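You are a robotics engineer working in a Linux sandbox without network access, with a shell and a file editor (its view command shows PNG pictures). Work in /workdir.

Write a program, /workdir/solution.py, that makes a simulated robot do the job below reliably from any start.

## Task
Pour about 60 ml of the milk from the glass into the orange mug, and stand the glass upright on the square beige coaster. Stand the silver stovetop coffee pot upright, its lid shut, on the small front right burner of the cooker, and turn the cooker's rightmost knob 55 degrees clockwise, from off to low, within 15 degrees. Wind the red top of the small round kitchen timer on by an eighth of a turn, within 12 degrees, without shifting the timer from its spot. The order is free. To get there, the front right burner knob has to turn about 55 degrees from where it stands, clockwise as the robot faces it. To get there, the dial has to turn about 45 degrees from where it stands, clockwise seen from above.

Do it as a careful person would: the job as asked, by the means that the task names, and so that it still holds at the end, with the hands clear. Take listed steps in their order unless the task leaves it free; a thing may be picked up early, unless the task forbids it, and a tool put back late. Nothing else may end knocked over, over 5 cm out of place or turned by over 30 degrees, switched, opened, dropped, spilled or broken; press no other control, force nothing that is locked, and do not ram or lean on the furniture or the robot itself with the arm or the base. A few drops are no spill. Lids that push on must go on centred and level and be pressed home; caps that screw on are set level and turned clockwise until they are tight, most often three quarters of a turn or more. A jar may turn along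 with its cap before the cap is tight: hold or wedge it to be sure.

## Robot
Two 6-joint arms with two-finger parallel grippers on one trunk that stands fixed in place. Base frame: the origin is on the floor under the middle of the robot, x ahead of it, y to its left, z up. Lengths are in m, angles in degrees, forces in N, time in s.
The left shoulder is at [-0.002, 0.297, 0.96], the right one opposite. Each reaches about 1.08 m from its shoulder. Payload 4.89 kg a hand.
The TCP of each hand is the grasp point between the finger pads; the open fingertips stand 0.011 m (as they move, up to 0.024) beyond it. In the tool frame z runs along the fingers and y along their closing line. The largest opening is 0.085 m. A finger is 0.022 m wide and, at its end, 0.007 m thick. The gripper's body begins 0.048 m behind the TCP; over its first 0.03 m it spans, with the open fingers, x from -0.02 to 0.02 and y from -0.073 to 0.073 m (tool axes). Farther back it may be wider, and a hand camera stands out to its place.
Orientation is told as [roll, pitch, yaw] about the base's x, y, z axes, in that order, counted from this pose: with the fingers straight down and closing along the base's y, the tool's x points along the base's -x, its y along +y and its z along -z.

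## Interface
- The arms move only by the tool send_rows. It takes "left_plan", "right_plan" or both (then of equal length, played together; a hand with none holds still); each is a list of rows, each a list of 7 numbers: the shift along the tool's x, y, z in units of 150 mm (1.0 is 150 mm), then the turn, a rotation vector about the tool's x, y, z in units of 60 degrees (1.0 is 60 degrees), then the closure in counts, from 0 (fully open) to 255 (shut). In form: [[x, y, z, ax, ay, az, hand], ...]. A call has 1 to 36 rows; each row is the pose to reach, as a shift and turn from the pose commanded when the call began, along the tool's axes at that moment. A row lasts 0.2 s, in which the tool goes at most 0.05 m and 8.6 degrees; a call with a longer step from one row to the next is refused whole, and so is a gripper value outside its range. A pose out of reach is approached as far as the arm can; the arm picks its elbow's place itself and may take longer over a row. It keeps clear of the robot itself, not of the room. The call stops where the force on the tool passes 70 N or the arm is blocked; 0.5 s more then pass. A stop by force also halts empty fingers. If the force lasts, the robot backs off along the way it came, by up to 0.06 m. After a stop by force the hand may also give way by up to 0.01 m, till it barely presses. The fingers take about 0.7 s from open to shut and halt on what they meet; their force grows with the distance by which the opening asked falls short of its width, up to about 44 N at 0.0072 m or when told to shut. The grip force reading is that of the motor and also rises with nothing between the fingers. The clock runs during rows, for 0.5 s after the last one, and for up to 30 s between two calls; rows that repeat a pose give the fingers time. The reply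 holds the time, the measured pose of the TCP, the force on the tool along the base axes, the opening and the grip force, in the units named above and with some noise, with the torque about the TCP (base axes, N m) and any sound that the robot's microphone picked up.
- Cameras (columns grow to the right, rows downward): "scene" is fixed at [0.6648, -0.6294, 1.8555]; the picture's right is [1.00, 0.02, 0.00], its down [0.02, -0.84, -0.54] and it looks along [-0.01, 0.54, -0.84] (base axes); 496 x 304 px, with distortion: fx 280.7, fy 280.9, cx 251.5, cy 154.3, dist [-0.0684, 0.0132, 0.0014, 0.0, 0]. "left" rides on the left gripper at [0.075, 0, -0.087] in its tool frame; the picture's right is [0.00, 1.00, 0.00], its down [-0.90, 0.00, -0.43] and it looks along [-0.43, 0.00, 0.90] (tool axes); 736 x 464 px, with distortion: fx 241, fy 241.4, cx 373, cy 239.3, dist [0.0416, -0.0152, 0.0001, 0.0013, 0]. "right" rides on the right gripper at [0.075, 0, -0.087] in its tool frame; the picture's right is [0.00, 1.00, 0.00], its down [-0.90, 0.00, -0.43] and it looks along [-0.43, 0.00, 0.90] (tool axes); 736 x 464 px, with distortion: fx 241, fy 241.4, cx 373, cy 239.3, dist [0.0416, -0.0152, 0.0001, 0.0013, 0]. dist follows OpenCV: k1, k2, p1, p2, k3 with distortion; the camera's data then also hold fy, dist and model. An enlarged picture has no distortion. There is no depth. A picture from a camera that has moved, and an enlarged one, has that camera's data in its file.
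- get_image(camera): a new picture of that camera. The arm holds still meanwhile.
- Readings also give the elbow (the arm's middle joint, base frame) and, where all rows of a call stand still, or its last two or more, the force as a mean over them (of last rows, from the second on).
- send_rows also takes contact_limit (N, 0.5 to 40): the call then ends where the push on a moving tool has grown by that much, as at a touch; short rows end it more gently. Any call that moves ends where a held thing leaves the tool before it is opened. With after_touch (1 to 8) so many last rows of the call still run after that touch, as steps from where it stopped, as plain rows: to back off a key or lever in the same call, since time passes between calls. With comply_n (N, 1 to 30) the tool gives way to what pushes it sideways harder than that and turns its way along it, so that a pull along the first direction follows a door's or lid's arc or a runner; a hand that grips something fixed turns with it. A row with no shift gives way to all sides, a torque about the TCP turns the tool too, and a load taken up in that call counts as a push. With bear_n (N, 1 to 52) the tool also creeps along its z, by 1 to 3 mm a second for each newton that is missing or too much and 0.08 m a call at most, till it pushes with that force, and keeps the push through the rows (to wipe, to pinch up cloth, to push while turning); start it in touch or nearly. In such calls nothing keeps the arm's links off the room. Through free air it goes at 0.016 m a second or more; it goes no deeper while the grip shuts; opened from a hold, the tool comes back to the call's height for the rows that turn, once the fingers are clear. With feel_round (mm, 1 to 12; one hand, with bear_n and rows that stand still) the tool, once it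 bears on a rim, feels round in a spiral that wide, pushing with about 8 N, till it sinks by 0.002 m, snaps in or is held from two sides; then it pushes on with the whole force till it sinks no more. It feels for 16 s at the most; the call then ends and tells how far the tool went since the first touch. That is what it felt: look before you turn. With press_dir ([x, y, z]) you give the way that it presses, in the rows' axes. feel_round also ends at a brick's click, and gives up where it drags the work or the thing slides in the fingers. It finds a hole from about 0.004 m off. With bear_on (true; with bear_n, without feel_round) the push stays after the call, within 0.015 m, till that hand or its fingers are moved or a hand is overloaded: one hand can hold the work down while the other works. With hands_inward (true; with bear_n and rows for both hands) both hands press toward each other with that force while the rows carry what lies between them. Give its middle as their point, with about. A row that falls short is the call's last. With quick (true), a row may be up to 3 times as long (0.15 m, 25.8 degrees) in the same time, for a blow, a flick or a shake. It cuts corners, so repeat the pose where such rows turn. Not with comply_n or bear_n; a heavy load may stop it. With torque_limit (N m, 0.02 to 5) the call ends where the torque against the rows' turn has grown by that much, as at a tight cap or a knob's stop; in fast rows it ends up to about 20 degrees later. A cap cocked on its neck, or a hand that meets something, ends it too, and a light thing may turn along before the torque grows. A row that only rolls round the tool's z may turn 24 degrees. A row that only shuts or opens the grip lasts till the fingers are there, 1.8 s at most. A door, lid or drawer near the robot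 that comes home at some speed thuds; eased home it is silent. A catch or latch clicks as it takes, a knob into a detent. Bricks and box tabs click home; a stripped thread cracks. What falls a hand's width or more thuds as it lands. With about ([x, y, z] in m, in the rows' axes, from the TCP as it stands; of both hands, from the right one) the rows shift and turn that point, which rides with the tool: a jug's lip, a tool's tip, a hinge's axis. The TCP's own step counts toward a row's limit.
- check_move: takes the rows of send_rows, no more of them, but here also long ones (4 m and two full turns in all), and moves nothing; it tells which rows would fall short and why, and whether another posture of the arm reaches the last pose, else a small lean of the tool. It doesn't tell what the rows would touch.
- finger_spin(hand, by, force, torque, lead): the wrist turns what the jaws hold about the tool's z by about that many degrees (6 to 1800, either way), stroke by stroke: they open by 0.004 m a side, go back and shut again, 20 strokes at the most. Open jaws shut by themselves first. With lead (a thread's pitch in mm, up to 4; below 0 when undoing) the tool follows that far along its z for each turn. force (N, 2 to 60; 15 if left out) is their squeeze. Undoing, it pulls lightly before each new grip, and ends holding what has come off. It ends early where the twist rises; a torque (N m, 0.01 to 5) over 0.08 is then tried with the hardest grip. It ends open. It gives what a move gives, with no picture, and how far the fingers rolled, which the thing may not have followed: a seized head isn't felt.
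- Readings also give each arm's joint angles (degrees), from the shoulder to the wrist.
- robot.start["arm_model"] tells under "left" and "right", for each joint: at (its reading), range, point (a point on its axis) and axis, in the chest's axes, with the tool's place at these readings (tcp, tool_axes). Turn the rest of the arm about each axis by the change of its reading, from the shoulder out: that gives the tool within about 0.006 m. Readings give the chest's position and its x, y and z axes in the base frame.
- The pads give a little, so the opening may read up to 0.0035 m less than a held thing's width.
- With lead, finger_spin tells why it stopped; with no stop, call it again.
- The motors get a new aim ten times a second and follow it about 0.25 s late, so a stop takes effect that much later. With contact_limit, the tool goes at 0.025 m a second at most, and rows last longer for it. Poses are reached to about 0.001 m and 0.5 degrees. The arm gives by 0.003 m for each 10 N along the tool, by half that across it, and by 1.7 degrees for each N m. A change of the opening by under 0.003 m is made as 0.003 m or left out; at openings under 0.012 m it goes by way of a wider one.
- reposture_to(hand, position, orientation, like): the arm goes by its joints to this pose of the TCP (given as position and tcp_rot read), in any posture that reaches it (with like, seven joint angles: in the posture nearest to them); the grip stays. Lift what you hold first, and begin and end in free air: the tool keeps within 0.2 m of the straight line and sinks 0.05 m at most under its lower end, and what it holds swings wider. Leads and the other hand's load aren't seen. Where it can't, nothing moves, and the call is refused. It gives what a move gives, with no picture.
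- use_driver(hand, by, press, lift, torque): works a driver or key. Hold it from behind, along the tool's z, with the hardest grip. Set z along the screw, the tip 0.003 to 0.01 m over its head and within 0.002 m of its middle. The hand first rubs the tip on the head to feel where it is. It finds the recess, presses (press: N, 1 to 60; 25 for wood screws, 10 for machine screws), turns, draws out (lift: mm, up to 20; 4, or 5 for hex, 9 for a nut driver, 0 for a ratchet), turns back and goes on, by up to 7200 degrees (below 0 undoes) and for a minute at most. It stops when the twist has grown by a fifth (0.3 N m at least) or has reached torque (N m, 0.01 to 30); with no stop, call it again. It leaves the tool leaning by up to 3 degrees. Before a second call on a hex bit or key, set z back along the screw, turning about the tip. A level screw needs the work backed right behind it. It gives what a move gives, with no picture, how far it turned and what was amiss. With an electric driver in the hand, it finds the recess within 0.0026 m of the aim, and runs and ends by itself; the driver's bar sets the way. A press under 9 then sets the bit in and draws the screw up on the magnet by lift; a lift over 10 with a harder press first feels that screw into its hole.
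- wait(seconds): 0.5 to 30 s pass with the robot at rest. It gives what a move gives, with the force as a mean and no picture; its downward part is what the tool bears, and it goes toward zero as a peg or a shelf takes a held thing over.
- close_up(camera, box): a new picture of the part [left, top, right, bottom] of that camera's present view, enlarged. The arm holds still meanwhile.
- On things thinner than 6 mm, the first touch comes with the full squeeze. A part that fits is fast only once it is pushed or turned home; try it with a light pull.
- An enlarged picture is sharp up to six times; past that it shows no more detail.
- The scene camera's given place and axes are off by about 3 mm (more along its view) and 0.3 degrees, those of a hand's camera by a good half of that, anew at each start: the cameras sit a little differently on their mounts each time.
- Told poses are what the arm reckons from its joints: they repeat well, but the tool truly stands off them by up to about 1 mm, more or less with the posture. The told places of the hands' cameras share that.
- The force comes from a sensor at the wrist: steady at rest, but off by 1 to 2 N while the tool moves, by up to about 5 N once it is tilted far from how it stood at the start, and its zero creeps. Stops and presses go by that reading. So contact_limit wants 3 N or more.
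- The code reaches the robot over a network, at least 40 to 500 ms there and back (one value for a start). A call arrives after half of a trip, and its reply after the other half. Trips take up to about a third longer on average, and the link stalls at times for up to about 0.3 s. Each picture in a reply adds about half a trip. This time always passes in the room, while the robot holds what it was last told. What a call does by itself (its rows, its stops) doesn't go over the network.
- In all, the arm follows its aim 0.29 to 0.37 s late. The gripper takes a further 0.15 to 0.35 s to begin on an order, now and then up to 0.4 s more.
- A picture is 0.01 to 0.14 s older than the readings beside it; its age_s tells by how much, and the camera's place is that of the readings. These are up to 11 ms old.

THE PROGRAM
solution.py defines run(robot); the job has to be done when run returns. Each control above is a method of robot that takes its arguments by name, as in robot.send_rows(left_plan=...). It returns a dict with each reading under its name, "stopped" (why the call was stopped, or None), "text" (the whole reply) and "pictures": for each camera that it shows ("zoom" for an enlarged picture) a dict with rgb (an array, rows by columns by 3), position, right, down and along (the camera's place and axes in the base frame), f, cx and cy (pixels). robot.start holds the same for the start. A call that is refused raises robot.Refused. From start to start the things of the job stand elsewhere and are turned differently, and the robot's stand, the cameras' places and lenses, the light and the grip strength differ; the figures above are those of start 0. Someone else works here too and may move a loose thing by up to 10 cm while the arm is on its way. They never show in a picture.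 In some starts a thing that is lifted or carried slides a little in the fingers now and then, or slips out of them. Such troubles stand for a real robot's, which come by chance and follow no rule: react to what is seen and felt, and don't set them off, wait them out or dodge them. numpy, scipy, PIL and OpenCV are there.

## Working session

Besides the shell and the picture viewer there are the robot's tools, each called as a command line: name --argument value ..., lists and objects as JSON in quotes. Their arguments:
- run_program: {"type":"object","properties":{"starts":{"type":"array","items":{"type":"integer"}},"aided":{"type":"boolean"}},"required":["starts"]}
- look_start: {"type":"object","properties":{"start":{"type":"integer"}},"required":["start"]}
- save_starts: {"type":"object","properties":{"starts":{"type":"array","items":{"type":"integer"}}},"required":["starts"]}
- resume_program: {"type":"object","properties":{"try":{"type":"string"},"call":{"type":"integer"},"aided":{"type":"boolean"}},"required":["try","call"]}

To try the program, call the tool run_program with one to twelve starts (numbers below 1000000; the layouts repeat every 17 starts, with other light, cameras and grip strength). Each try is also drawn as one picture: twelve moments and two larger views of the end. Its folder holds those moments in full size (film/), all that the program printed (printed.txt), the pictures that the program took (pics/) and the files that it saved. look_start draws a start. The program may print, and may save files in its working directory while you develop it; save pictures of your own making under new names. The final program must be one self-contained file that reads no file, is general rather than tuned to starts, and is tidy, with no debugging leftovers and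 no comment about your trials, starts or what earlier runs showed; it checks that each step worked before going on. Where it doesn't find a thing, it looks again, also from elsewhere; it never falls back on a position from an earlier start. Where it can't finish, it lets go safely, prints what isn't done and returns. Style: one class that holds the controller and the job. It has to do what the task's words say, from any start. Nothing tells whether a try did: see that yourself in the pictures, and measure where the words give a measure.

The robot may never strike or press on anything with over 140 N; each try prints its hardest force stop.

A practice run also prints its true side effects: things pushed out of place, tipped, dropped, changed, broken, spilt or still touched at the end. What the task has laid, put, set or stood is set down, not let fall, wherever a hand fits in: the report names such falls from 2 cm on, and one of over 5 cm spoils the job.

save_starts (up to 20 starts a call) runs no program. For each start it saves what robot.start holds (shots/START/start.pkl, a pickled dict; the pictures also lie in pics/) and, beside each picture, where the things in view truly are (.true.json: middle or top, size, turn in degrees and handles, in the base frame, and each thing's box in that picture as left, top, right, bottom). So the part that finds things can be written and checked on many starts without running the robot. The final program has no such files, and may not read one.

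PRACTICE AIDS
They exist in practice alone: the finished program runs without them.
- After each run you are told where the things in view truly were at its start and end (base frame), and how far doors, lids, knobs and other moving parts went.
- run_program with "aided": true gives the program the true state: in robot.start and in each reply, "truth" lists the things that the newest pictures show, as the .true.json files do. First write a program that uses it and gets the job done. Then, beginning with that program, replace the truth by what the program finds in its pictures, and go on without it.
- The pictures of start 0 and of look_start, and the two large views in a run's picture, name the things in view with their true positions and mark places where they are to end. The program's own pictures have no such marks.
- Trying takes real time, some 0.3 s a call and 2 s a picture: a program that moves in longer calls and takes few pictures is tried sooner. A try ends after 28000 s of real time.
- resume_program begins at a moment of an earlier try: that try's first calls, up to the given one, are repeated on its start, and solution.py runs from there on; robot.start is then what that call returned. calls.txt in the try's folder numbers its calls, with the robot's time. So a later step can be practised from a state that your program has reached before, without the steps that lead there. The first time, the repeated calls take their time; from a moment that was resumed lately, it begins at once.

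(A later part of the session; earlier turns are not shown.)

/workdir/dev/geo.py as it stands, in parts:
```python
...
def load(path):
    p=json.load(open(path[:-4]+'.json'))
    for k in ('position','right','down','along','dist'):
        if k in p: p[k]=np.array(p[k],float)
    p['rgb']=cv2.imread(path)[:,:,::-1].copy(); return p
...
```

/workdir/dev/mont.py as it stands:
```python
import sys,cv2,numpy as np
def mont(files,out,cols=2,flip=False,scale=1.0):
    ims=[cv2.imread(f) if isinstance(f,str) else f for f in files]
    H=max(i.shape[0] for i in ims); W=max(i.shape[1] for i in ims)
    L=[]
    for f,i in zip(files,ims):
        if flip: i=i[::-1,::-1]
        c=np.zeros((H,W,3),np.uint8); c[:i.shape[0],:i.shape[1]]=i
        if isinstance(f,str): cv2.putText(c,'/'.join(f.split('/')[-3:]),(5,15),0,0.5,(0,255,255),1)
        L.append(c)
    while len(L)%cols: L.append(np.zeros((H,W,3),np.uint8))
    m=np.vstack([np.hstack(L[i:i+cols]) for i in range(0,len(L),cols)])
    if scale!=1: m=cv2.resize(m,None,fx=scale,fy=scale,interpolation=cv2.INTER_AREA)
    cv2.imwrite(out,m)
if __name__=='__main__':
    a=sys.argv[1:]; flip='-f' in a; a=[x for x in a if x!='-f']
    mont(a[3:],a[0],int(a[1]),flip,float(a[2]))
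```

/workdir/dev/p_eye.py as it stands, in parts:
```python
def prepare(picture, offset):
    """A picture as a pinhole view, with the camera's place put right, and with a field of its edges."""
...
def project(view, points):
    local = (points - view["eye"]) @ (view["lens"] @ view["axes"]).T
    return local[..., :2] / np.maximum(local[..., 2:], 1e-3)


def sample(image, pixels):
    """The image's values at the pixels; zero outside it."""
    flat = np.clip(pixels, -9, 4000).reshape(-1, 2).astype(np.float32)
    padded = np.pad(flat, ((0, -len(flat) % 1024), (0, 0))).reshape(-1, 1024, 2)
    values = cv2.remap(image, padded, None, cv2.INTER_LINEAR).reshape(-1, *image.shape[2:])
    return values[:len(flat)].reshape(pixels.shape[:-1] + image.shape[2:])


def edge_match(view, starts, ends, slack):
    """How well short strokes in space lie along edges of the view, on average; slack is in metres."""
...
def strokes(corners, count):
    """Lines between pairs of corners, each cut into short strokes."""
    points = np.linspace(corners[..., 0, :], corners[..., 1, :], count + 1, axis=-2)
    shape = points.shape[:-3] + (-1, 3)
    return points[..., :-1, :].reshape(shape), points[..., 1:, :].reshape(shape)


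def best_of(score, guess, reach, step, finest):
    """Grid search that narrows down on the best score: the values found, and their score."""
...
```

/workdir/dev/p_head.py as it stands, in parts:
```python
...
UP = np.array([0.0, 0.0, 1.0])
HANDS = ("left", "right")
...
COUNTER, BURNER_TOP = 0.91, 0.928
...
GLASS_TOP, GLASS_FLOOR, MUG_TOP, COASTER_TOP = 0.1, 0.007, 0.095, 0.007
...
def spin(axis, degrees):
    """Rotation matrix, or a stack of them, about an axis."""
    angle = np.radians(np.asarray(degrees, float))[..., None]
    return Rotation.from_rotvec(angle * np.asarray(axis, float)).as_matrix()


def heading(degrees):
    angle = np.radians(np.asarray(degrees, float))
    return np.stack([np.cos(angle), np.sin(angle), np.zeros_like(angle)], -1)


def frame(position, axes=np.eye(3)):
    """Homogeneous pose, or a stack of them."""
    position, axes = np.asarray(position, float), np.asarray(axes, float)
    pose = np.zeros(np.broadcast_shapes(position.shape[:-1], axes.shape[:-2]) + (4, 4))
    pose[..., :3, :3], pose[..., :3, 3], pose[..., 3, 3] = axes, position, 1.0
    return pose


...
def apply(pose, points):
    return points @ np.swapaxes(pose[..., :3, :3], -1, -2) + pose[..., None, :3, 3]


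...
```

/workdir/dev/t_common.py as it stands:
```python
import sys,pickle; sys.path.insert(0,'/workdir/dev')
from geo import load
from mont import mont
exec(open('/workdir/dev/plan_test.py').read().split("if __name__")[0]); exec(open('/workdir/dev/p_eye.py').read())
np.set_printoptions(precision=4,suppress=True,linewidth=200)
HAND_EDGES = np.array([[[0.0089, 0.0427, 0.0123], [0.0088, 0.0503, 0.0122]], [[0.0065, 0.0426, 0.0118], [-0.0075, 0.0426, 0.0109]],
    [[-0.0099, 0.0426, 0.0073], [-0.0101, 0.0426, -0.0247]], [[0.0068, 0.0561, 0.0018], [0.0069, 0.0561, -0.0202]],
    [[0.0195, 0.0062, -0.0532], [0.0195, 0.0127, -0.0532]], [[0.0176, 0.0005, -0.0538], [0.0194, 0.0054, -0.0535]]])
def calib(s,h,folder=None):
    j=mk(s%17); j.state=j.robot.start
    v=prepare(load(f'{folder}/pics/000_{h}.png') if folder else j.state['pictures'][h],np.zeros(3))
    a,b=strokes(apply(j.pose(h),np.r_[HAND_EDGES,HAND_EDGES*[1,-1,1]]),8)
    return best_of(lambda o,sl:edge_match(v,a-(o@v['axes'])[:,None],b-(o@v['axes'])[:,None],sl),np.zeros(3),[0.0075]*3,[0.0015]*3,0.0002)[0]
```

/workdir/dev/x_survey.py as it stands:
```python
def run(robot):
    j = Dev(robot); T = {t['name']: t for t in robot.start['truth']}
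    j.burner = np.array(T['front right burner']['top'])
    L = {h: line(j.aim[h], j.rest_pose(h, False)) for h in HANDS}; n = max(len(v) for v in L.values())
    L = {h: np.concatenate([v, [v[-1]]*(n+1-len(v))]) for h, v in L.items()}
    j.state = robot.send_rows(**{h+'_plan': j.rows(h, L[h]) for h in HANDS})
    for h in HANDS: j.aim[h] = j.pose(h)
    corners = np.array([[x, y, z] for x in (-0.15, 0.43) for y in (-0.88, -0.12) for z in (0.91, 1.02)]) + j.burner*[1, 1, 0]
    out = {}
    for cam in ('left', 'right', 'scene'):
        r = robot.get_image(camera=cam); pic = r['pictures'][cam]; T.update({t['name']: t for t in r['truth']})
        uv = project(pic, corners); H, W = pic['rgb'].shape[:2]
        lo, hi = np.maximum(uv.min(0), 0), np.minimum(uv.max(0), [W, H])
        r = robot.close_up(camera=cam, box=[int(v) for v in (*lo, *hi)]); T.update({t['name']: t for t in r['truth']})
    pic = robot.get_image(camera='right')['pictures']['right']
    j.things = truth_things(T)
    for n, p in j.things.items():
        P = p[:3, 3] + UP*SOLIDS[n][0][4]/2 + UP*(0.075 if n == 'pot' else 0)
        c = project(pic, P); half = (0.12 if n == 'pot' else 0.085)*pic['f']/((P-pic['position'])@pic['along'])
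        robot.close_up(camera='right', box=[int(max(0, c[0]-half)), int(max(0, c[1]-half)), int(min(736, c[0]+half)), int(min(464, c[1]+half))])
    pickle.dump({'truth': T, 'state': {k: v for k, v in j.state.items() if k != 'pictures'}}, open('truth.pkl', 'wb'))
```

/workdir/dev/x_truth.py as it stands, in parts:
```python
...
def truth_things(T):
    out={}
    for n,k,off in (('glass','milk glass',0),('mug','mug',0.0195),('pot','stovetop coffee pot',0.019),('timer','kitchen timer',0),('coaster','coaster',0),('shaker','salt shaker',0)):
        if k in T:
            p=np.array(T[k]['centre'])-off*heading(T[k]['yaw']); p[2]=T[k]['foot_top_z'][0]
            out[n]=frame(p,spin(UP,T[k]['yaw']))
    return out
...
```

View /tmp/m.png

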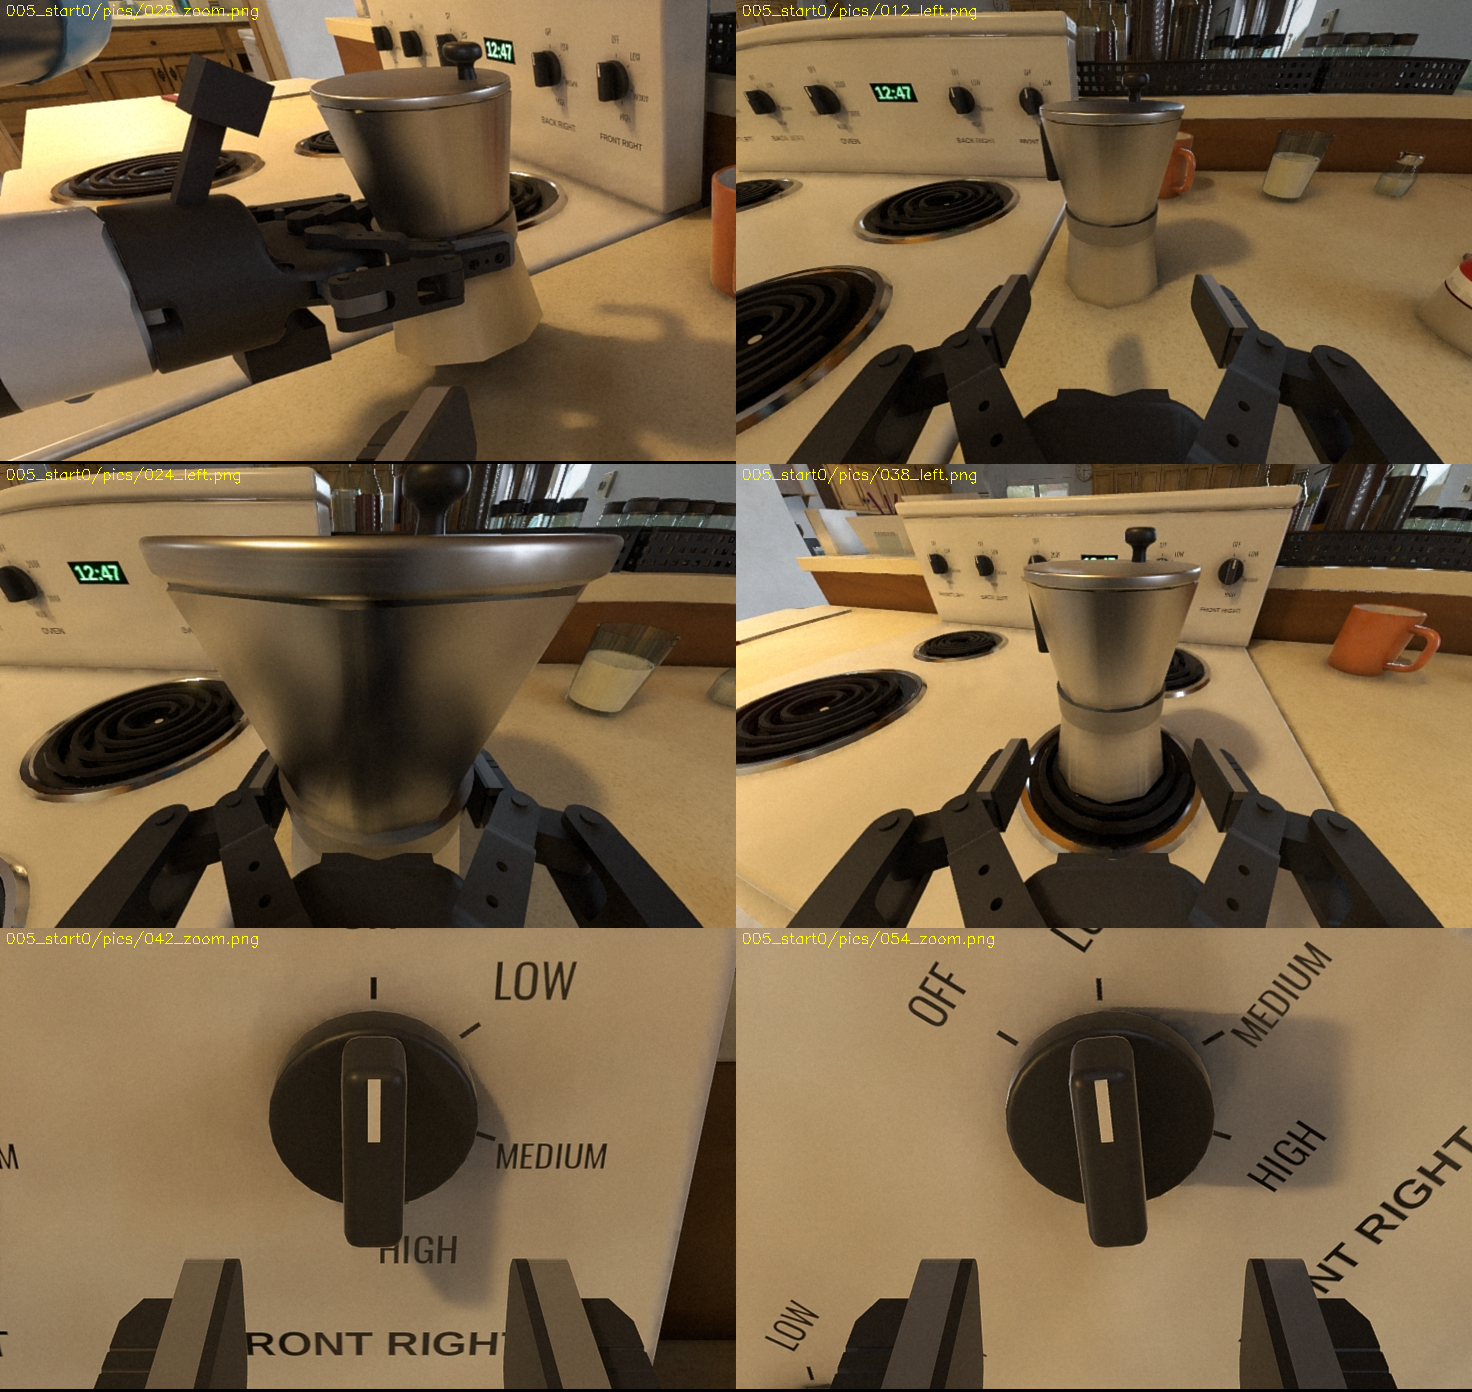

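```bash
cd /workdir; cat > /tmp/t7.py <<'E'
exec(open('dev/t_common.py').read())
from scipy.ndimage import maximum_filter
T=pickle.load(open(f'runs/006_start3/truth.pkl','rb'))['truth']
for k,t in T.items(): print(t)
rs=np.arange(0.05,0.125,0.001); zs=np.arange(-0.02,0.01,0.002)
R,Z=np.meshgrid(rs,zs)
for off in ((0,0),(0.225,0),(0,0.37),(0.225,0.37)):
    acc=0
    for s in range(1,13):
        T=pickle.load(open(f'runs/006_start{s}/truth.pkl','rb'))['truth']; c=np.array(T['front right burner']['top'])+[*off,0]
        v=prepare(load(f'runs/006_start{s}/pics/002_left.png'),calib(s,'left',f'runs/006_start{s}'))
        P=c+R[...,None,None]*heading(np.linspace(0,360,49))+Z[...,None,None]*UP
        acc=acc+edge_match(v,P[...,:-1,:],P[...,1:,:],0)/12
    m=(acc==maximum_filter(acc,5))&(acc>0.3); print(off,[(round(z*1000,1),round(r*1000,1),round(a,2)) for z,r,a in zip(Z[m].tolist(),R[m].tolist(),acc[m].tolist())])
rs=np.arange(0.005,0.03,0.0005); zs=np.arange(-0.005,0.08,0.001)
R,Z=np.meshgrid(rs,zs); acc=np.zeros((3,)+R.shape); ims=[]
for s in (3,4,9):
    T=truth_things(pickle.load(open(f'runs/006_start{s}/truth.pkl','rb'))['truth']); c=T['shaker'][:3,3]
    for f,h in (('005','right'),('003','left'),('007',None)):
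        p=load(f'runs/006_start{s}/pics/{f}_zoom.png'); v=prepare(p,calib(s,h,f'runs/006_start{s}') if h else np.zeros(3))
        u=project(v,c+UP*0.03).astype(int); ims.append(cv2.resize(p['rgb'][max(u[1]-35,0):u[1]+35,max(u[0]-35,0):u[0]+35,::-1],(280,280),interpolation=cv2.INTER_CUBIC))
mont(ims+[cv2.resize(cv2.imread(f'runs/006_start{s}/pics/{f}_zoom.png'),(280,175)) for s,f in ((2,'009'),(6,'009'),(5,'013'))],'/tmp/m.png',6)
mont([f'runs/006_start{s}/pics/{f}.png' for s in (5,11) for f in ('002_left','003_zoom','007_zoom')],'/tmp/m2.png',3,scale=0.85)
E
time python3 /tmp/t7.py
```

```text
{'name': 'milk glass', 'centre': [0.624, -0.113, 0.96], 'size': [0.068, 0.066, 0.1], 'yaw': 28.0, 'tilt': 0, 'foot_top_z': [0.91, 1.01]}
{'name': 'mug', 'centre': [0.792, -0.163, 0.958], 'size': [0.119, 0.08, 0.095], 'yaw': -17.0, 'tilt': 0, 'foot_top_z': [0.91, 1.005], 'handles': [[0.842, -0.178, 0.964]]}
{'name': 'coaster', 'centre': [0.448, -0.411, 0.913], 'size': [0.095, 0.095, 0.007], 'yaw': 17.0, 'tilt': 0, 'foot_top_z': [0.91, 0.917]}
{'name': 'stovetop coffee pot', 'centre': [0.568, 0.049, 0.985], 'size': [0.138, 0.1, 0.151], 'yaw': -149.0, 'tilt': 0, 'foot_top_z': [0.91, 1.061], 'handles': [[0.517, 0.018, 1.023]]}
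{'name': 'front right burner', 'top': [0.545, 0.33, 0.928], 'size': [0.144, 0.144], 'yaw': -90.0}
{'name': 'front right burner knob', 'centre': [0.905, 0.21, 1.05], 'handles': [[0.897, 0.21, 1.05]], 'moves': 'turns', 'axis': [1.0, 0.0, 0.0], 'pivot': [0.915, 0.21, 1.05], 'now': 0.0, 'shut_open': [0.0, 165.0]}
{'name': 'dial', 'centre': [0.471, -0.215, 0.958], 'moves': 'turns', 'axis': [0.0, 0.0, -1.0], 'pivot': [0.471, -0.215, 0.949], 'now': 0.0, 'shut_open': [0.0, 355.0]}
{'name': 'kitchen timer', 'centre': [0.471, -0.215, 0.927], 'size': [0.062, 0.062, 0.034], 'yaw': -29.0, 'tilt': 0, 'foot_top_z': [0.91, 0.944]}
{'name': 'stovetop coffee pot lid', 'centre': [0.583, 0.061, 1.065], 'handles': [[0.57, 0.083, 1.081]], 'moves': 'turns', 'axis': [0.85, 0.52, 0.0], 'pivot': [0.611, 0.015, 1.063], 'now': -0.0, 'shut_open': [0.0, 105.0]}
{'name': 'salt shaker', 'centre': [0.788, -0.4, 0.944], 'size': [0.042, 0.042, 0.068], 'yaw': 90.0, 'tilt': 0, 'foot_top_z': [0.91, 0.978]}
(0, 0) [(-20.0, 62.0, 0.58), (-12.0, 76.0, 0.89), (-4.0, 79.0, 0.89), (6.0, 68.0, 0.69), (8.0, 59.0, 0.7)]
(0.225, 0) [(-0.0, 94.0, 0.79), (4.0, 59.0, 0.47), (8.0, 78.0, 0.67)]
(0, 0.37) [(-14.0, 84.0, 0.55), (-2.0, 100.0, 0.79), (2.0, 55.0, 0.68), (2.0, 73.0, 0.66), (4.0, 50.0, 0.66), (6.0, 67.0, 0.69), (6.0, 85.0, 0.68), (8.0, 76.0, 0.66)]
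(0.225, 0.37) [(-20.0, 108.0, 0.3), (-0.0, 77.0, 0.85)]
real	0m6.943s
user	0m6.466s
sys	0m0.875s
```

View /tmp/m.png

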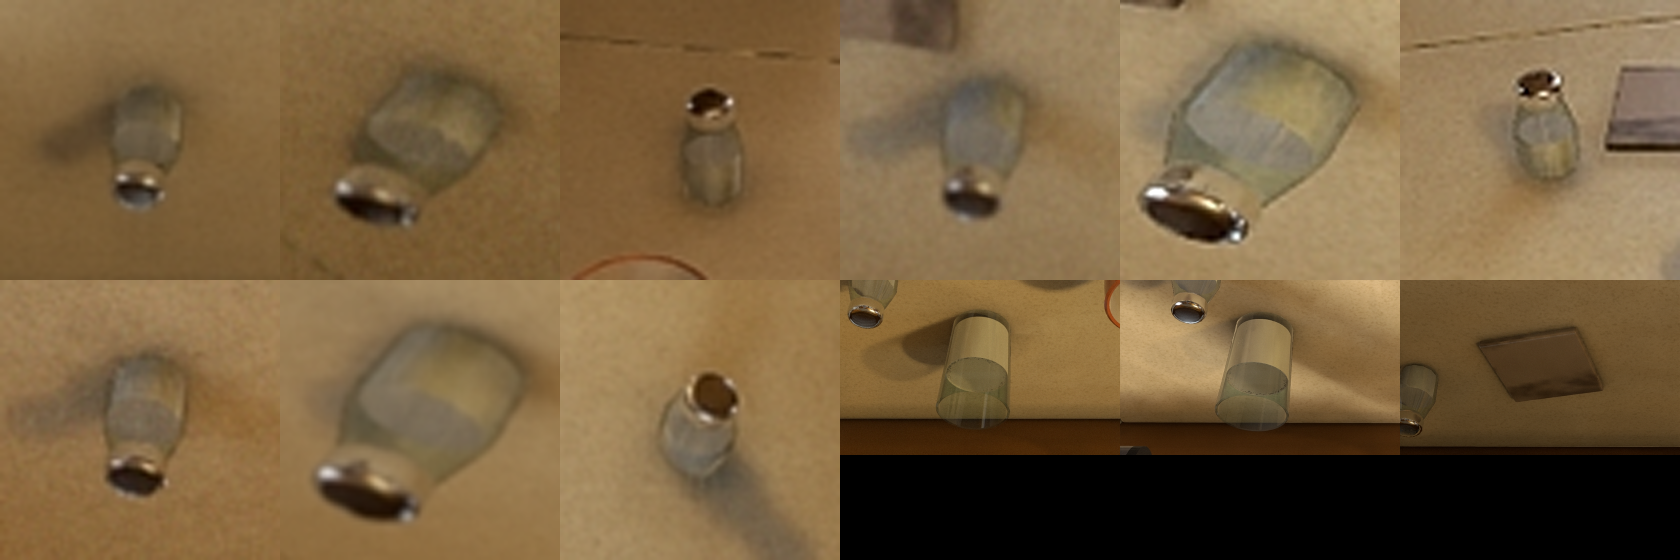

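View /tmp/m2.png

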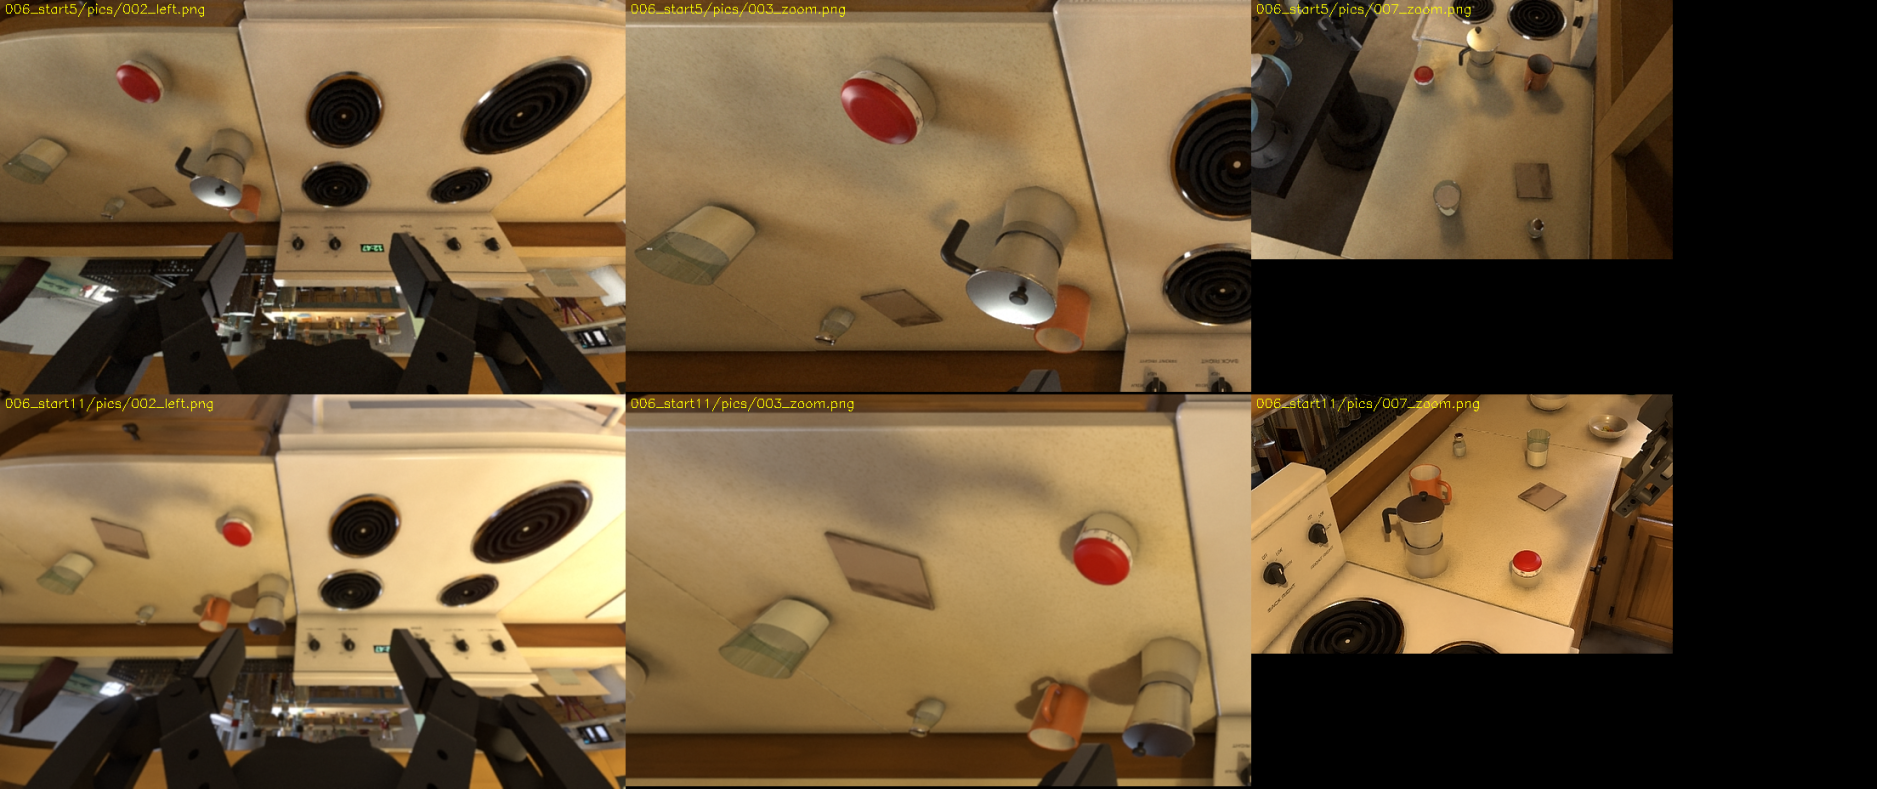

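```bash
cd /workdir; cat >> dev/p_eye.py <<'E'


def outline(name, poses, eye):
    """The edges that a thing shows to the eye at each of its poses, as strokes."""
    if name == "coaster":
        corners = heading(np.arange(45, 406, 90)) * 0.047 * np.sqrt(2) + UP * 0.005
        starts, ends = strokes(np.stack([corners[:-1], corners[1:]], 1), 10)
        return apply(poses, starts), apply(poses, ends)
    rims, fronts, walls = PROFILES[name]
    local = ((eye - poses[:, :3, 3])[:, None] @ poses[:, :3, :3])[:, 0]
    facing, away = np.degrees(np.arctan2(local[:, 1:2], local[:, :1])), np.hypot(local[:, :1], local[:, 1:2])
    arcs = [heading(facing + np.linspace(0, 360, 25)) * radius + UP * height for height, radius in rims]
    arcs += [heading(facing + np.linspace(-70, 70, 11)) * radius + UP * height for height, radius in fronts]
    for foot, wide, top, narrow in walls:
        share = np.linspace(0, 1, int((top - foot) / 0.008) + 2)[:, None]
        level = wide + (narrow - wide) * (local[:, 2:] - foot) / (top - foot)
        half = np.degrees(np.arccos(np.clip(level / away, -1, 1)))
        arcs += [heading(facing + side * half) * (wide + share * (narrow - wide)) + UP * (foot + share * (top - foot))
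                 for side in (-1, 1)]
    starts, ends = (np.concatenate([arc[:, part] for arc in arcs], 1) for part in (slice(None, -1), slice(1, None)))
    return apply(poses, starts), apply(poses, ends)
E
cat > dev/p_prof.py <<'E'
PROFILES = {
    "glass": ([(0.1, 0.0325)], [(0, 0.028), (0.0075, 0.0272)], [(0, 0.0283, 0.1, 0.033)]),
    "mug": ([(0.095, 0.038)], [(0.0005, 0.0375)], [(0, 0.0377, 0.095, 0.0392)]),
    "pot": ([(0.155, 0.049)], [(0.001, 0.048), (0.082, 0.039)], [(0, 0.0485, 0.06, 0.039), (0.066, 0.0402, 0.082, 0.0402), (0.088, 0.0378, 0.15, 0.049)]),
    "timer": ([(0.056, 0.029)], [(0.002, 0.031), (0.0345, 0.031), (0.0495, 0.0305)], [(0, 0.0305, 0.052, 0.0302)]),
    "shaker": ([(0.067, 0.012)], [(0, 0.019), (0.055, 0.014)], [(0, 0.02, 0.034, 0.021), (0.034, 0.021, 0.055, 0.013)])}
E
echo "exec(open('/workdir/dev/p_prof.py').read())" >> dev/t_common.py
cat > /tmp/t8.py <<'E'
exec(open('dev/t_common.py').read())
from scipy.ndimage import maximum_filter
for s in range(1,13):
    F=f'runs/006_start{s}'; TT=pickle.load(open(F+'/truth.pkl','rb'))['truth']; T=truth_things(TT); B=np.array(TT['front right burner']['top'])
    o={h:calib(s,h,F) for h in HANDS}; o[None]=np.zeros(3)
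    V=[prepare(load(f'{F}/pics/{f}_zoom.png'),o[h]) for f,h in (('005','right'),('003','left'),('007',None))]
    t0=time.time(); line_=[]
    for name,f in (('glass','009'),('mug','010'),('pot','011'),('timer','012'),('coaster','013'),('shaker',None)):
        st=0.006
        X,Y,A=np.meshgrid(B[0]+np.arange(-0.14,0.43,st),B[1]+np.arange(-0.93,-0.17,st),np.arange(0,90,15) if name=='coaster' else [0],indexing='ij')
        P=frame(np.stack([X,Y,0*X+COUNTER],-1),spin(UP,A.ravel()).reshape(A.shape+(3,3))).reshape(-1,4,4)
        S=np.concatenate([np.mean([edge_match(v,*outline(name,p,v['eye']),st) for v in V],0) for p in np.array_split(P,len(P)//3000+1)]).reshape(X.shape)
        a=S.argmax(2); S=S.max(2); i=np.unravel_index(S.argmax(),S.shape); x,y=X[i][0],Y[i][0]
        second=S[np.hypot(X[...,0]-x,Y[...,0]-y)>0.035].max()
        txt='%s %.2f/%.2f'%(name,S.max(),second)
        if name in T:
            txt+=' e%d'%(1000*np.hypot(x-T[name][0,3],y-T[name][1,3]))
        if f:
            v=prepare(load(f'{F}/pics/{f}_zoom.png'),o['right'])
            g,sc=best_of(lambda p,sl:edge_match(v,*outline(name,frame(p*[1,1,0]+UP*COUNTER,spin(UP,p[:,2])),v['eye']),sl),[x,y,A[i][a[i]]],[0.015,0.015,12 if name=='coaster' else 0],[0.003,0.003,4],0.0005)
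            txt+=' (%.1f %.1f) %.2f'%(*(1000*(g[:2]-T[name][:2,3])),sc)
        line_.append(txt)
    print(s,' | '.join(line_),round(time.time()-t0))
E
time python3 /tmp/t8.py
```

```text
1 glass 0.40/0.39 e2 (2.7 -0.3) 0.58 | mug 0.53/0.29 e1 (1.4 1.1) 0.72 | pot 0.46/0.17 e2 (2.8 1.8) 0.58 | timer 0.60/0.26 e2 (0.7 0.7) 0.80 | coaster 0.39/0.36 e3 (0.2 0.6) 0.67 | shaker 0.34/0.23 3
2 glass 0.44/0.38 e224 (-148.7 149.6) 0.12 | mug 0.55/0.21 e6 (-3.2 -1.5) 0.65 | pot 0.36/0.19 e2 (-0.2 -0.3) 0.60 | timer 0.57/0.25 e2 (-0.8 0.2) 0.77 | coaster 0.50/0.23 e1 (-0.6 0.0) 0.78 | shaker 0.31/0.19 3
3 glass 0.46/0.28 e145 (133.8 -45.5) 0.19 | mug 0.60/0.26 e2 (-1.0 1.3) 0.73 | pot 0.42/0.17 e1 (-0.1 2.9) 0.55 | timer 0.57/0.24 e0 (-0.5 1.3) 0.83 | coaster 0.33/0.33 e501 (-19.4 482.6) 0.00 | shaker 0.27/0.21 e6 3
4 glass 0.43/0.39 e285 (-303.4 -24.4) 0.00 | mug 0.55/0.23 e1 (-1.0 -0.4) 0.55 | pot 0.43/0.17 e4 (0.0 -0.3) 0.56 | timer 0.52/0.26 e4 (-1.0 0.0) 0.73 | coaster 0.42/0.36 e4 (0.7 -0.3) 0.59 | shaker 0.28/0.20 e2 3
5 glass 0.43/0.32 e1 (1.0 2.0) 0.56 | mug 0.45/0.21 e4 (-3.4 0.5) 0.62 | pot 0.34/0.14 e1 (-0.2 2.0) 0.53 | timer 0.59/0.27 e2 (-1.3 0.7) 0.77 | coaster 0.46/0.28 e2 (-0.3 0.5) 0.65 | shaker 0.26/0.20 3
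6 glass 0.47/0.42 e354 (3.6 335.6) 0.00 | mug 0.61/0.24 e3 (-2.8 -1.9) 0.69 | pot 0.41/0.20 e2 (1.4 -0.1) 0.55 | timer 0.57/0.28 e5 (-0.2 -0.5) 0.76 | coaster 0.41/0.29 e2 (-1.3 -0.9) 0.79 | shaker 0.28/0.24 3
7 glass 0.44/0.35 e1 (2.5 -1.0) 0.52 | mug 0.46/0.25 e2 (1.4 0.2) 0.60 | pot 0.45/0.15 e3 (2.2 1.7) 0.55 | timer 0.62/0.29 e3 (1.3 0.0) 0.76 | coaster 0.49/0.31 e5 (1.7 -0.7) 0.64 | shaker 0.33/0.20 3
8 glass 0.45/0.33 e4 (2.0 -1.8) 0.60 | mug 0.50/0.26 e4 (0.1 -1.2) 0.68 | pot 0.42/0.16 e2 (2.8 0.5) 0.59 | timer 0.61/0.32 e3 (1.2 0.2) 0.78 | coaster 0.42/0.28 e3 (0.8 -1.2) 0.84 | shaker 0.36/0.20 3
9 glass 0.40/0.40 e216 (174.0 114.5) 0.13 | mug 0.52/0.29 e3 (1.1 1.8) 0.55 | pot 0.43/0.18 e2 (2.9 1.8) 0.46 | timer 0.63/0.27 e2 (0.8 1.5) 0.72 | coaster 0.53/0.30 e3 (0.7 1.7) 0.69 | shaker 0.32/0.18 e2 3
10 glass 0.42/0.39 e4 (-4.3 -0.3) 0.61 | mug 0.55/0.26 e2 (-4.7 -2.1) 0.75 | pot 0.44/0.23 e1 (-2.2 0.1) 0.57 | timer 0.62/0.31 e0 (-2.5 -0.0) 0.74 | coaster 0.34/0.31 e1 (-3.3 1.0) 0.76 | shaker 0.29/0.20 3
11 glass 0.48/0.42 e4 (2.8 -1.0) 0.52 | mug 0.59/0.28 e0 (4.9 0.6) 0.69 | pot 0.47/0.19 e2 (3.4 1.6) 0.50 | timer 0.62/0.34 e4 (3.2 2.7) 0.72 | coaster 0.50/0.35 e5 (3.2 1.5) 0.67 | shaker 0.34/0.25 3
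12 glass 0.47/0.42 e405 (276.6 259.6) 0.00 | mug 0.60/0.25 e4 (-3.8 -3.3) 0.76 | pot 0.45/0.25 e4 (-1.1 -4.0) 0.66 | timer 0.66/0.29 e3 (-1.0 -1.8) 0.79 | coaster 0.44/0.32 e3 (-1.5 -2.3) 0.83 | shaker 0.32/0.27 3
real	0m36.491s
user	0m34.615s
sys	0m1.477s
```

```bash
cd /workdir; cat >> dev/p_eye.py <<'E'


def redness(view, points):
    """How much redder than the picture as a whole the points look; nan outside the picture."""
    if "redness" not in view:
        view["redness"] = cv2.blur(view["shades"][..., 1] - np.median(view["shades"][..., 1]), (3, 3)) + np.float32(9)
    values = sample(view["redness"], project(view, points))
    return np.where(values > 7, values - 9, np.nan)


def lightness(view, points):
    return sample(view["shades"], project(view, points))[..., 0]


def likeness(view, name, poses, slack):
    """How well the view shows the thing at each of the poses: by its outline, and by its colour."""
    match = edge_match(view, *outline(name, poses, view["eye"]), slack)
    height, least, most = REDNESS[name]
    red = np.nan_to_num(redness(view, poses[:, :3, 3] + height * poses[:, :3, 2]), nan=least)
    match -= np.clip(np.maximum(least - red, red - most), 0, 0.3)
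    if name == "coaster":
        square = heading(np.arange(0, 360, 22.5))
        square /= abs(square).max(1, keepdims=True)
        step = lightness(view, apply(poses, square * 0.06)) - lightness(view, apply(poses, square * 0.04 + UP * COASTER_TOP))
        match -= 0.3 - 2 * np.clip(np.where(abs(step) < 1.5, step, 0), -0.15, 0.15).mean(1)
    return match


def handle_match(view, name, poses):
    """How well the view shows the mug's orange handle, or the pot's black handle and knob, at each of the poses."""
    points = apply(poses, np.array(HANDLES[name]))
    if name == "pot":
        middle = lightness(view, poses[:1, :3, 3] + heading(np.arange(0, 360, 30)) * 0.06)
        return np.clip(np.median(middle) - lightness(view, points), 0, 1.2).mean(1)
    rays = points - view["eye"]
    rays /= np.linalg.norm(rays, axis=-1, keepdims=True)
    axis = poses[0, :3, 3] + np.linspace(0, MUG_TOP, 6)[:, None] * UP - view["eye"]
    beside = np.linalg.norm(np.cross(rays[:, :, None], axis), axis=-1).min(-1) > 0.042
    return (beside * np.nan_to_num(np.clip(redness(view, points) / 0.15 - 1, -1, 1))).mean(1)
E
cat >> dev/p_prof.py <<'E'
REDNESS = {"glass": (0.06, -1, 0.1), "mug": (0.03, 0.25, 0.9), "pot": (0.04, -1, 0.2), "timer": (0.06, 0.7, 3),
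           "coaster": (0.007, -0.05, 0.3), "shaker": (0.02, -1, 0.1)}
HANDLES = {"mug": [(0.05, 0, 0.079), (0.062, 0, 0.078), (0.072, 0, 0.068), (0.073, 0, 0.05), (0.069, 0, 0.032), (0.058, 0, 0.022)],
           "pot": [(0.06, 0, 0.14), (0.074, 0, 0.138), (0.079, 0, 0.122), (0.079, 0, 0.108), (0.079, 0, 0.094),
                   (0, -0.027, 0.172), (0, -0.027, 0.168)]}
E
cat > /tmp/t8.py <<'E'
exec(open('dev/t_common.py').read())
RED={}
for s in range(1,13):
    F=f'runs/006_start{s}'; TT=pickle.load(open(F+'/truth.pkl','rb'))['truth']; T=truth_things(TT); B=np.array(TT['front right burner']['top'])
    o={h:calib(s,h,F) for h in HANDS}; o[None]=np.zeros(3)
    V=[prepare(load(f'{F}/pics/{f}_zoom.png'),o[h]) for f,h in (('005','right'),('003','left'),('007',None))]
    t0=time.time(); line_=[]
    for name,f in (('glass','009'),('mug','010'),('pot','011'),('timer','012'),('coaster','013'),('shaker',None)):
        st=0.006
        X,Y,A=np.meshgrid(B[0]+np.arange(-0.14,0.43,st),B[1]+np.arange(-0.93,-0.17,st),np.arange(0,90,15) if name=='coaster' else [0],indexing='ij')
        P=frame(np.stack([X,Y,0*X+COUNTER],-1),spin(UP,A.ravel()).reshape(A.shape+(3,3))).reshape(-1,4,4)
        S=np.concatenate([np.mean([likeness(v,name,p,st) for v in V],0) for p in np.array_split(P,len(P)//3000+1)]).reshape(X.shape)
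        a=S.argmax(2); S=S.max(2); i=np.unravel_index(S.argmax(),S.shape); x,y=X[i][0],Y[i][0]
        second=S[np.hypot(X[...,0]-x,Y[...,0]-y)>0.035].max()
        txt='%s %.2f/%.2f'%(name,S.max(),second)
        if name in T:
            txt+=' e%d'%(1000*np.hypot(x-T[name][0,3],y-T[name][1,3]))
        W=list(V)
        if f:
            v=prepare(load(f'{F}/pics/{f}_zoom.png'),o['right']); W.append(v)
            g,sc=best_of(lambda p,sl:likeness(v,name,frame(p*[1,1,0]+UP*COUNTER,spin(UP,p[:,2])),sl),[x,y,A[i][a[i]]],[0.015,0.015,12 if name=='coaster' else 0],[0.003,0.003,4],0.0005)
            txt+=' %.2f'%(sc); x,y=g[:2]
        RED.setdefault(name,[]).extend([float(redness(v,np.array([[x,y,COUNTER+REDNESS[name][0]]]))[0]) for v in W])
        if name in HANDLES:
            ya=np.arange(0,360,3.); P=frame([x,y,COUNTER],spin(UP,ya)); m=np.mean([handle_match(v,name,P) for v in V],0)
            b=ya[m.argmax()]; tr=np.degrees(np.arctan2(T[name][1,0],T[name][0,0]))
            txt+=' yaw%d %.2f/%.2f'%((b-tr+180)%360-180,m.max(),m[abs((ya-b+180)%360-180)>30].max())
        line_.append(txt)
    print(s,' | '.join(line_),round(time.time()-t0))
for k,r in RED.items(): print(k,np.round(np.nanpercentile(r,[0,5,50,95,100]),2))
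E
time python3 /tmp/t8.py
```

```text
1 glass 0.40/0.19 e2 0.58 | mug 0.46/0.16 e1 0.72 yaw7 0.50/-0.21 | pot 0.46/0.17 e2 0.58 yaw4 0.68/0.33 | timer 0.50/-0.04 e2 0.80 | coaster 0.20/0.13 e3 0.63 | shaker 0.34/0.17 3
2 glass 0.38/0.24 e6 0.53 | mug 0.55/0.12 e6 0.65 yaw-1 0.78/-0.14 | pot 0.36/0.16 e2 0.60 yaw3 0.60/0.39 | timer 0.57/-0.03 e2 0.77 | coaster 0.46/0.08 e1 0.75 | shaker 0.31/0.19 3
3 glass 0.28/0.16 e3 0.56 | mug 0.60/0.08 e2 0.73 yaw-1 0.23/-0.18 | pot 0.42/0.16 e1 0.55 yaw-1 1.04/0.41 | timer 0.47/0.02 e0 0.83 | coaster 0.10/0.06 e3 0.45 | shaker 0.27/0.14 e6 3
4 glass 0.39/0.20 e2 0.49 | mug 0.55/0.09 e1 0.55 yaw0 0.66/-0.20 | pot 0.43/0.17 e4 0.56 yaw-4 0.88/0.43 | timer 0.42/0.02 e4 0.73 | coaster 0.40/0.12 e4 0.59 | shaker 0.28/0.20 e2 3
5 glass 0.43/0.14 e1 0.56 | mug 0.45/0.07 e4 0.62 yaw0 -0.05/-0.22 | pot 0.34/0.10 e1 0.53 yaw-1 0.87/0.30 | timer 0.58/-0.03 e2 0.77 | coaster 0.45/0.05 e2 0.65 | shaker 0.26/0.20 3
6 glass 0.42/0.27 e1 0.59 | mug 0.61/0.09 e3 0.69 yaw0 0.31/-0.17 | pot 0.41/0.19 e2 0.55 yaw-4 0.79/0.19 | timer 0.54/0.04 e5 0.76 | coaster 0.35/0.10 e5 0.75 | shaker 0.28/0.18 3
7 glass 0.44/0.16 e1 0.52 | mug 0.43/0.09 e2 0.60 yaw-1 0.49/-0.18 | pot 0.45/0.15 e3 0.55 yaw-4 1.03/0.52 | timer 0.62/0.01 e3 0.76 | coaster 0.47/0.07 e5 0.64 | shaker 0.33/0.19 3
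8 glass 0.45/0.19 e4 0.60 | mug 0.40/0.04 e4 0.68 yaw-1 0.25/0.05 | pot 0.42/0.14 e2 0.59 yaw6 0.92/0.42 | timer 0.61/0.02 e3 0.78 | coaster 0.40/0.08 e3 0.82 | shaker 0.36/0.20 3
9 glass 0.40/0.23 e5 0.47 | mug 0.42/0.08 e3 0.55 yaw9 0.25/-0.20 | pot 0.43/0.18 e2 0.46 yaw4 0.91/0.42 | timer 0.63/0.01 e2 0.72 | coaster 0.51/0.10 e3 0.68 | shaker 0.32/0.17 e2 3
10 glass 0.42/0.22 e4 0.61 | mug 0.55/0.13 e2 0.75 yaw-3 0.54/-0.21 | pot 0.44/0.18 e1 0.57 yaw-1 0.88/0.39 | timer 0.59/0.01 e0 0.74 | coaster 0.24/0.07 e1 0.74 | shaker 0.29/0.18 3
11 glass 0.48/0.22 e4 0.52 | mug 0.59/0.08 e0 0.69 yaw4 0.33/0.12 | pot 0.47/0.19 e2 0.50 yaw-7 0.94/0.84 | timer 0.62/0.04 e4 0.72 | coaster 0.49/0.13 e5 0.67 | shaker 0.34/0.25 3
12 glass 0.42/0.27 e4 0.59 | mug 0.60/0.10 e4 0.76 yaw4 0.37/-0.27 | pot 0.45/0.16 e4 0.66 yaw2 0.56/0.35 | timer 0.64/-0.01 e3 0.79 | coaster 0.42/0.12 e3 0.83 | shaker 0.32/0.16 3
glass [-0.12 -0.1  -0.07 -0.01  0.04]
mug [-0.23  0.07  0.37  0.46  0.5 ]
pot [-0.13 -0.08 -0.    0.02  0.04]
timer [0.02 0.43 1.2  1.4  1.43]
coaster [-0.18 -0.06  0.03  0.08  0.1 ]
shaker [-0.1  -0.09 -0.05 -0.01  0.04]
real	0m37.368s
user	0m37.681s
sys	0m1.024s
```

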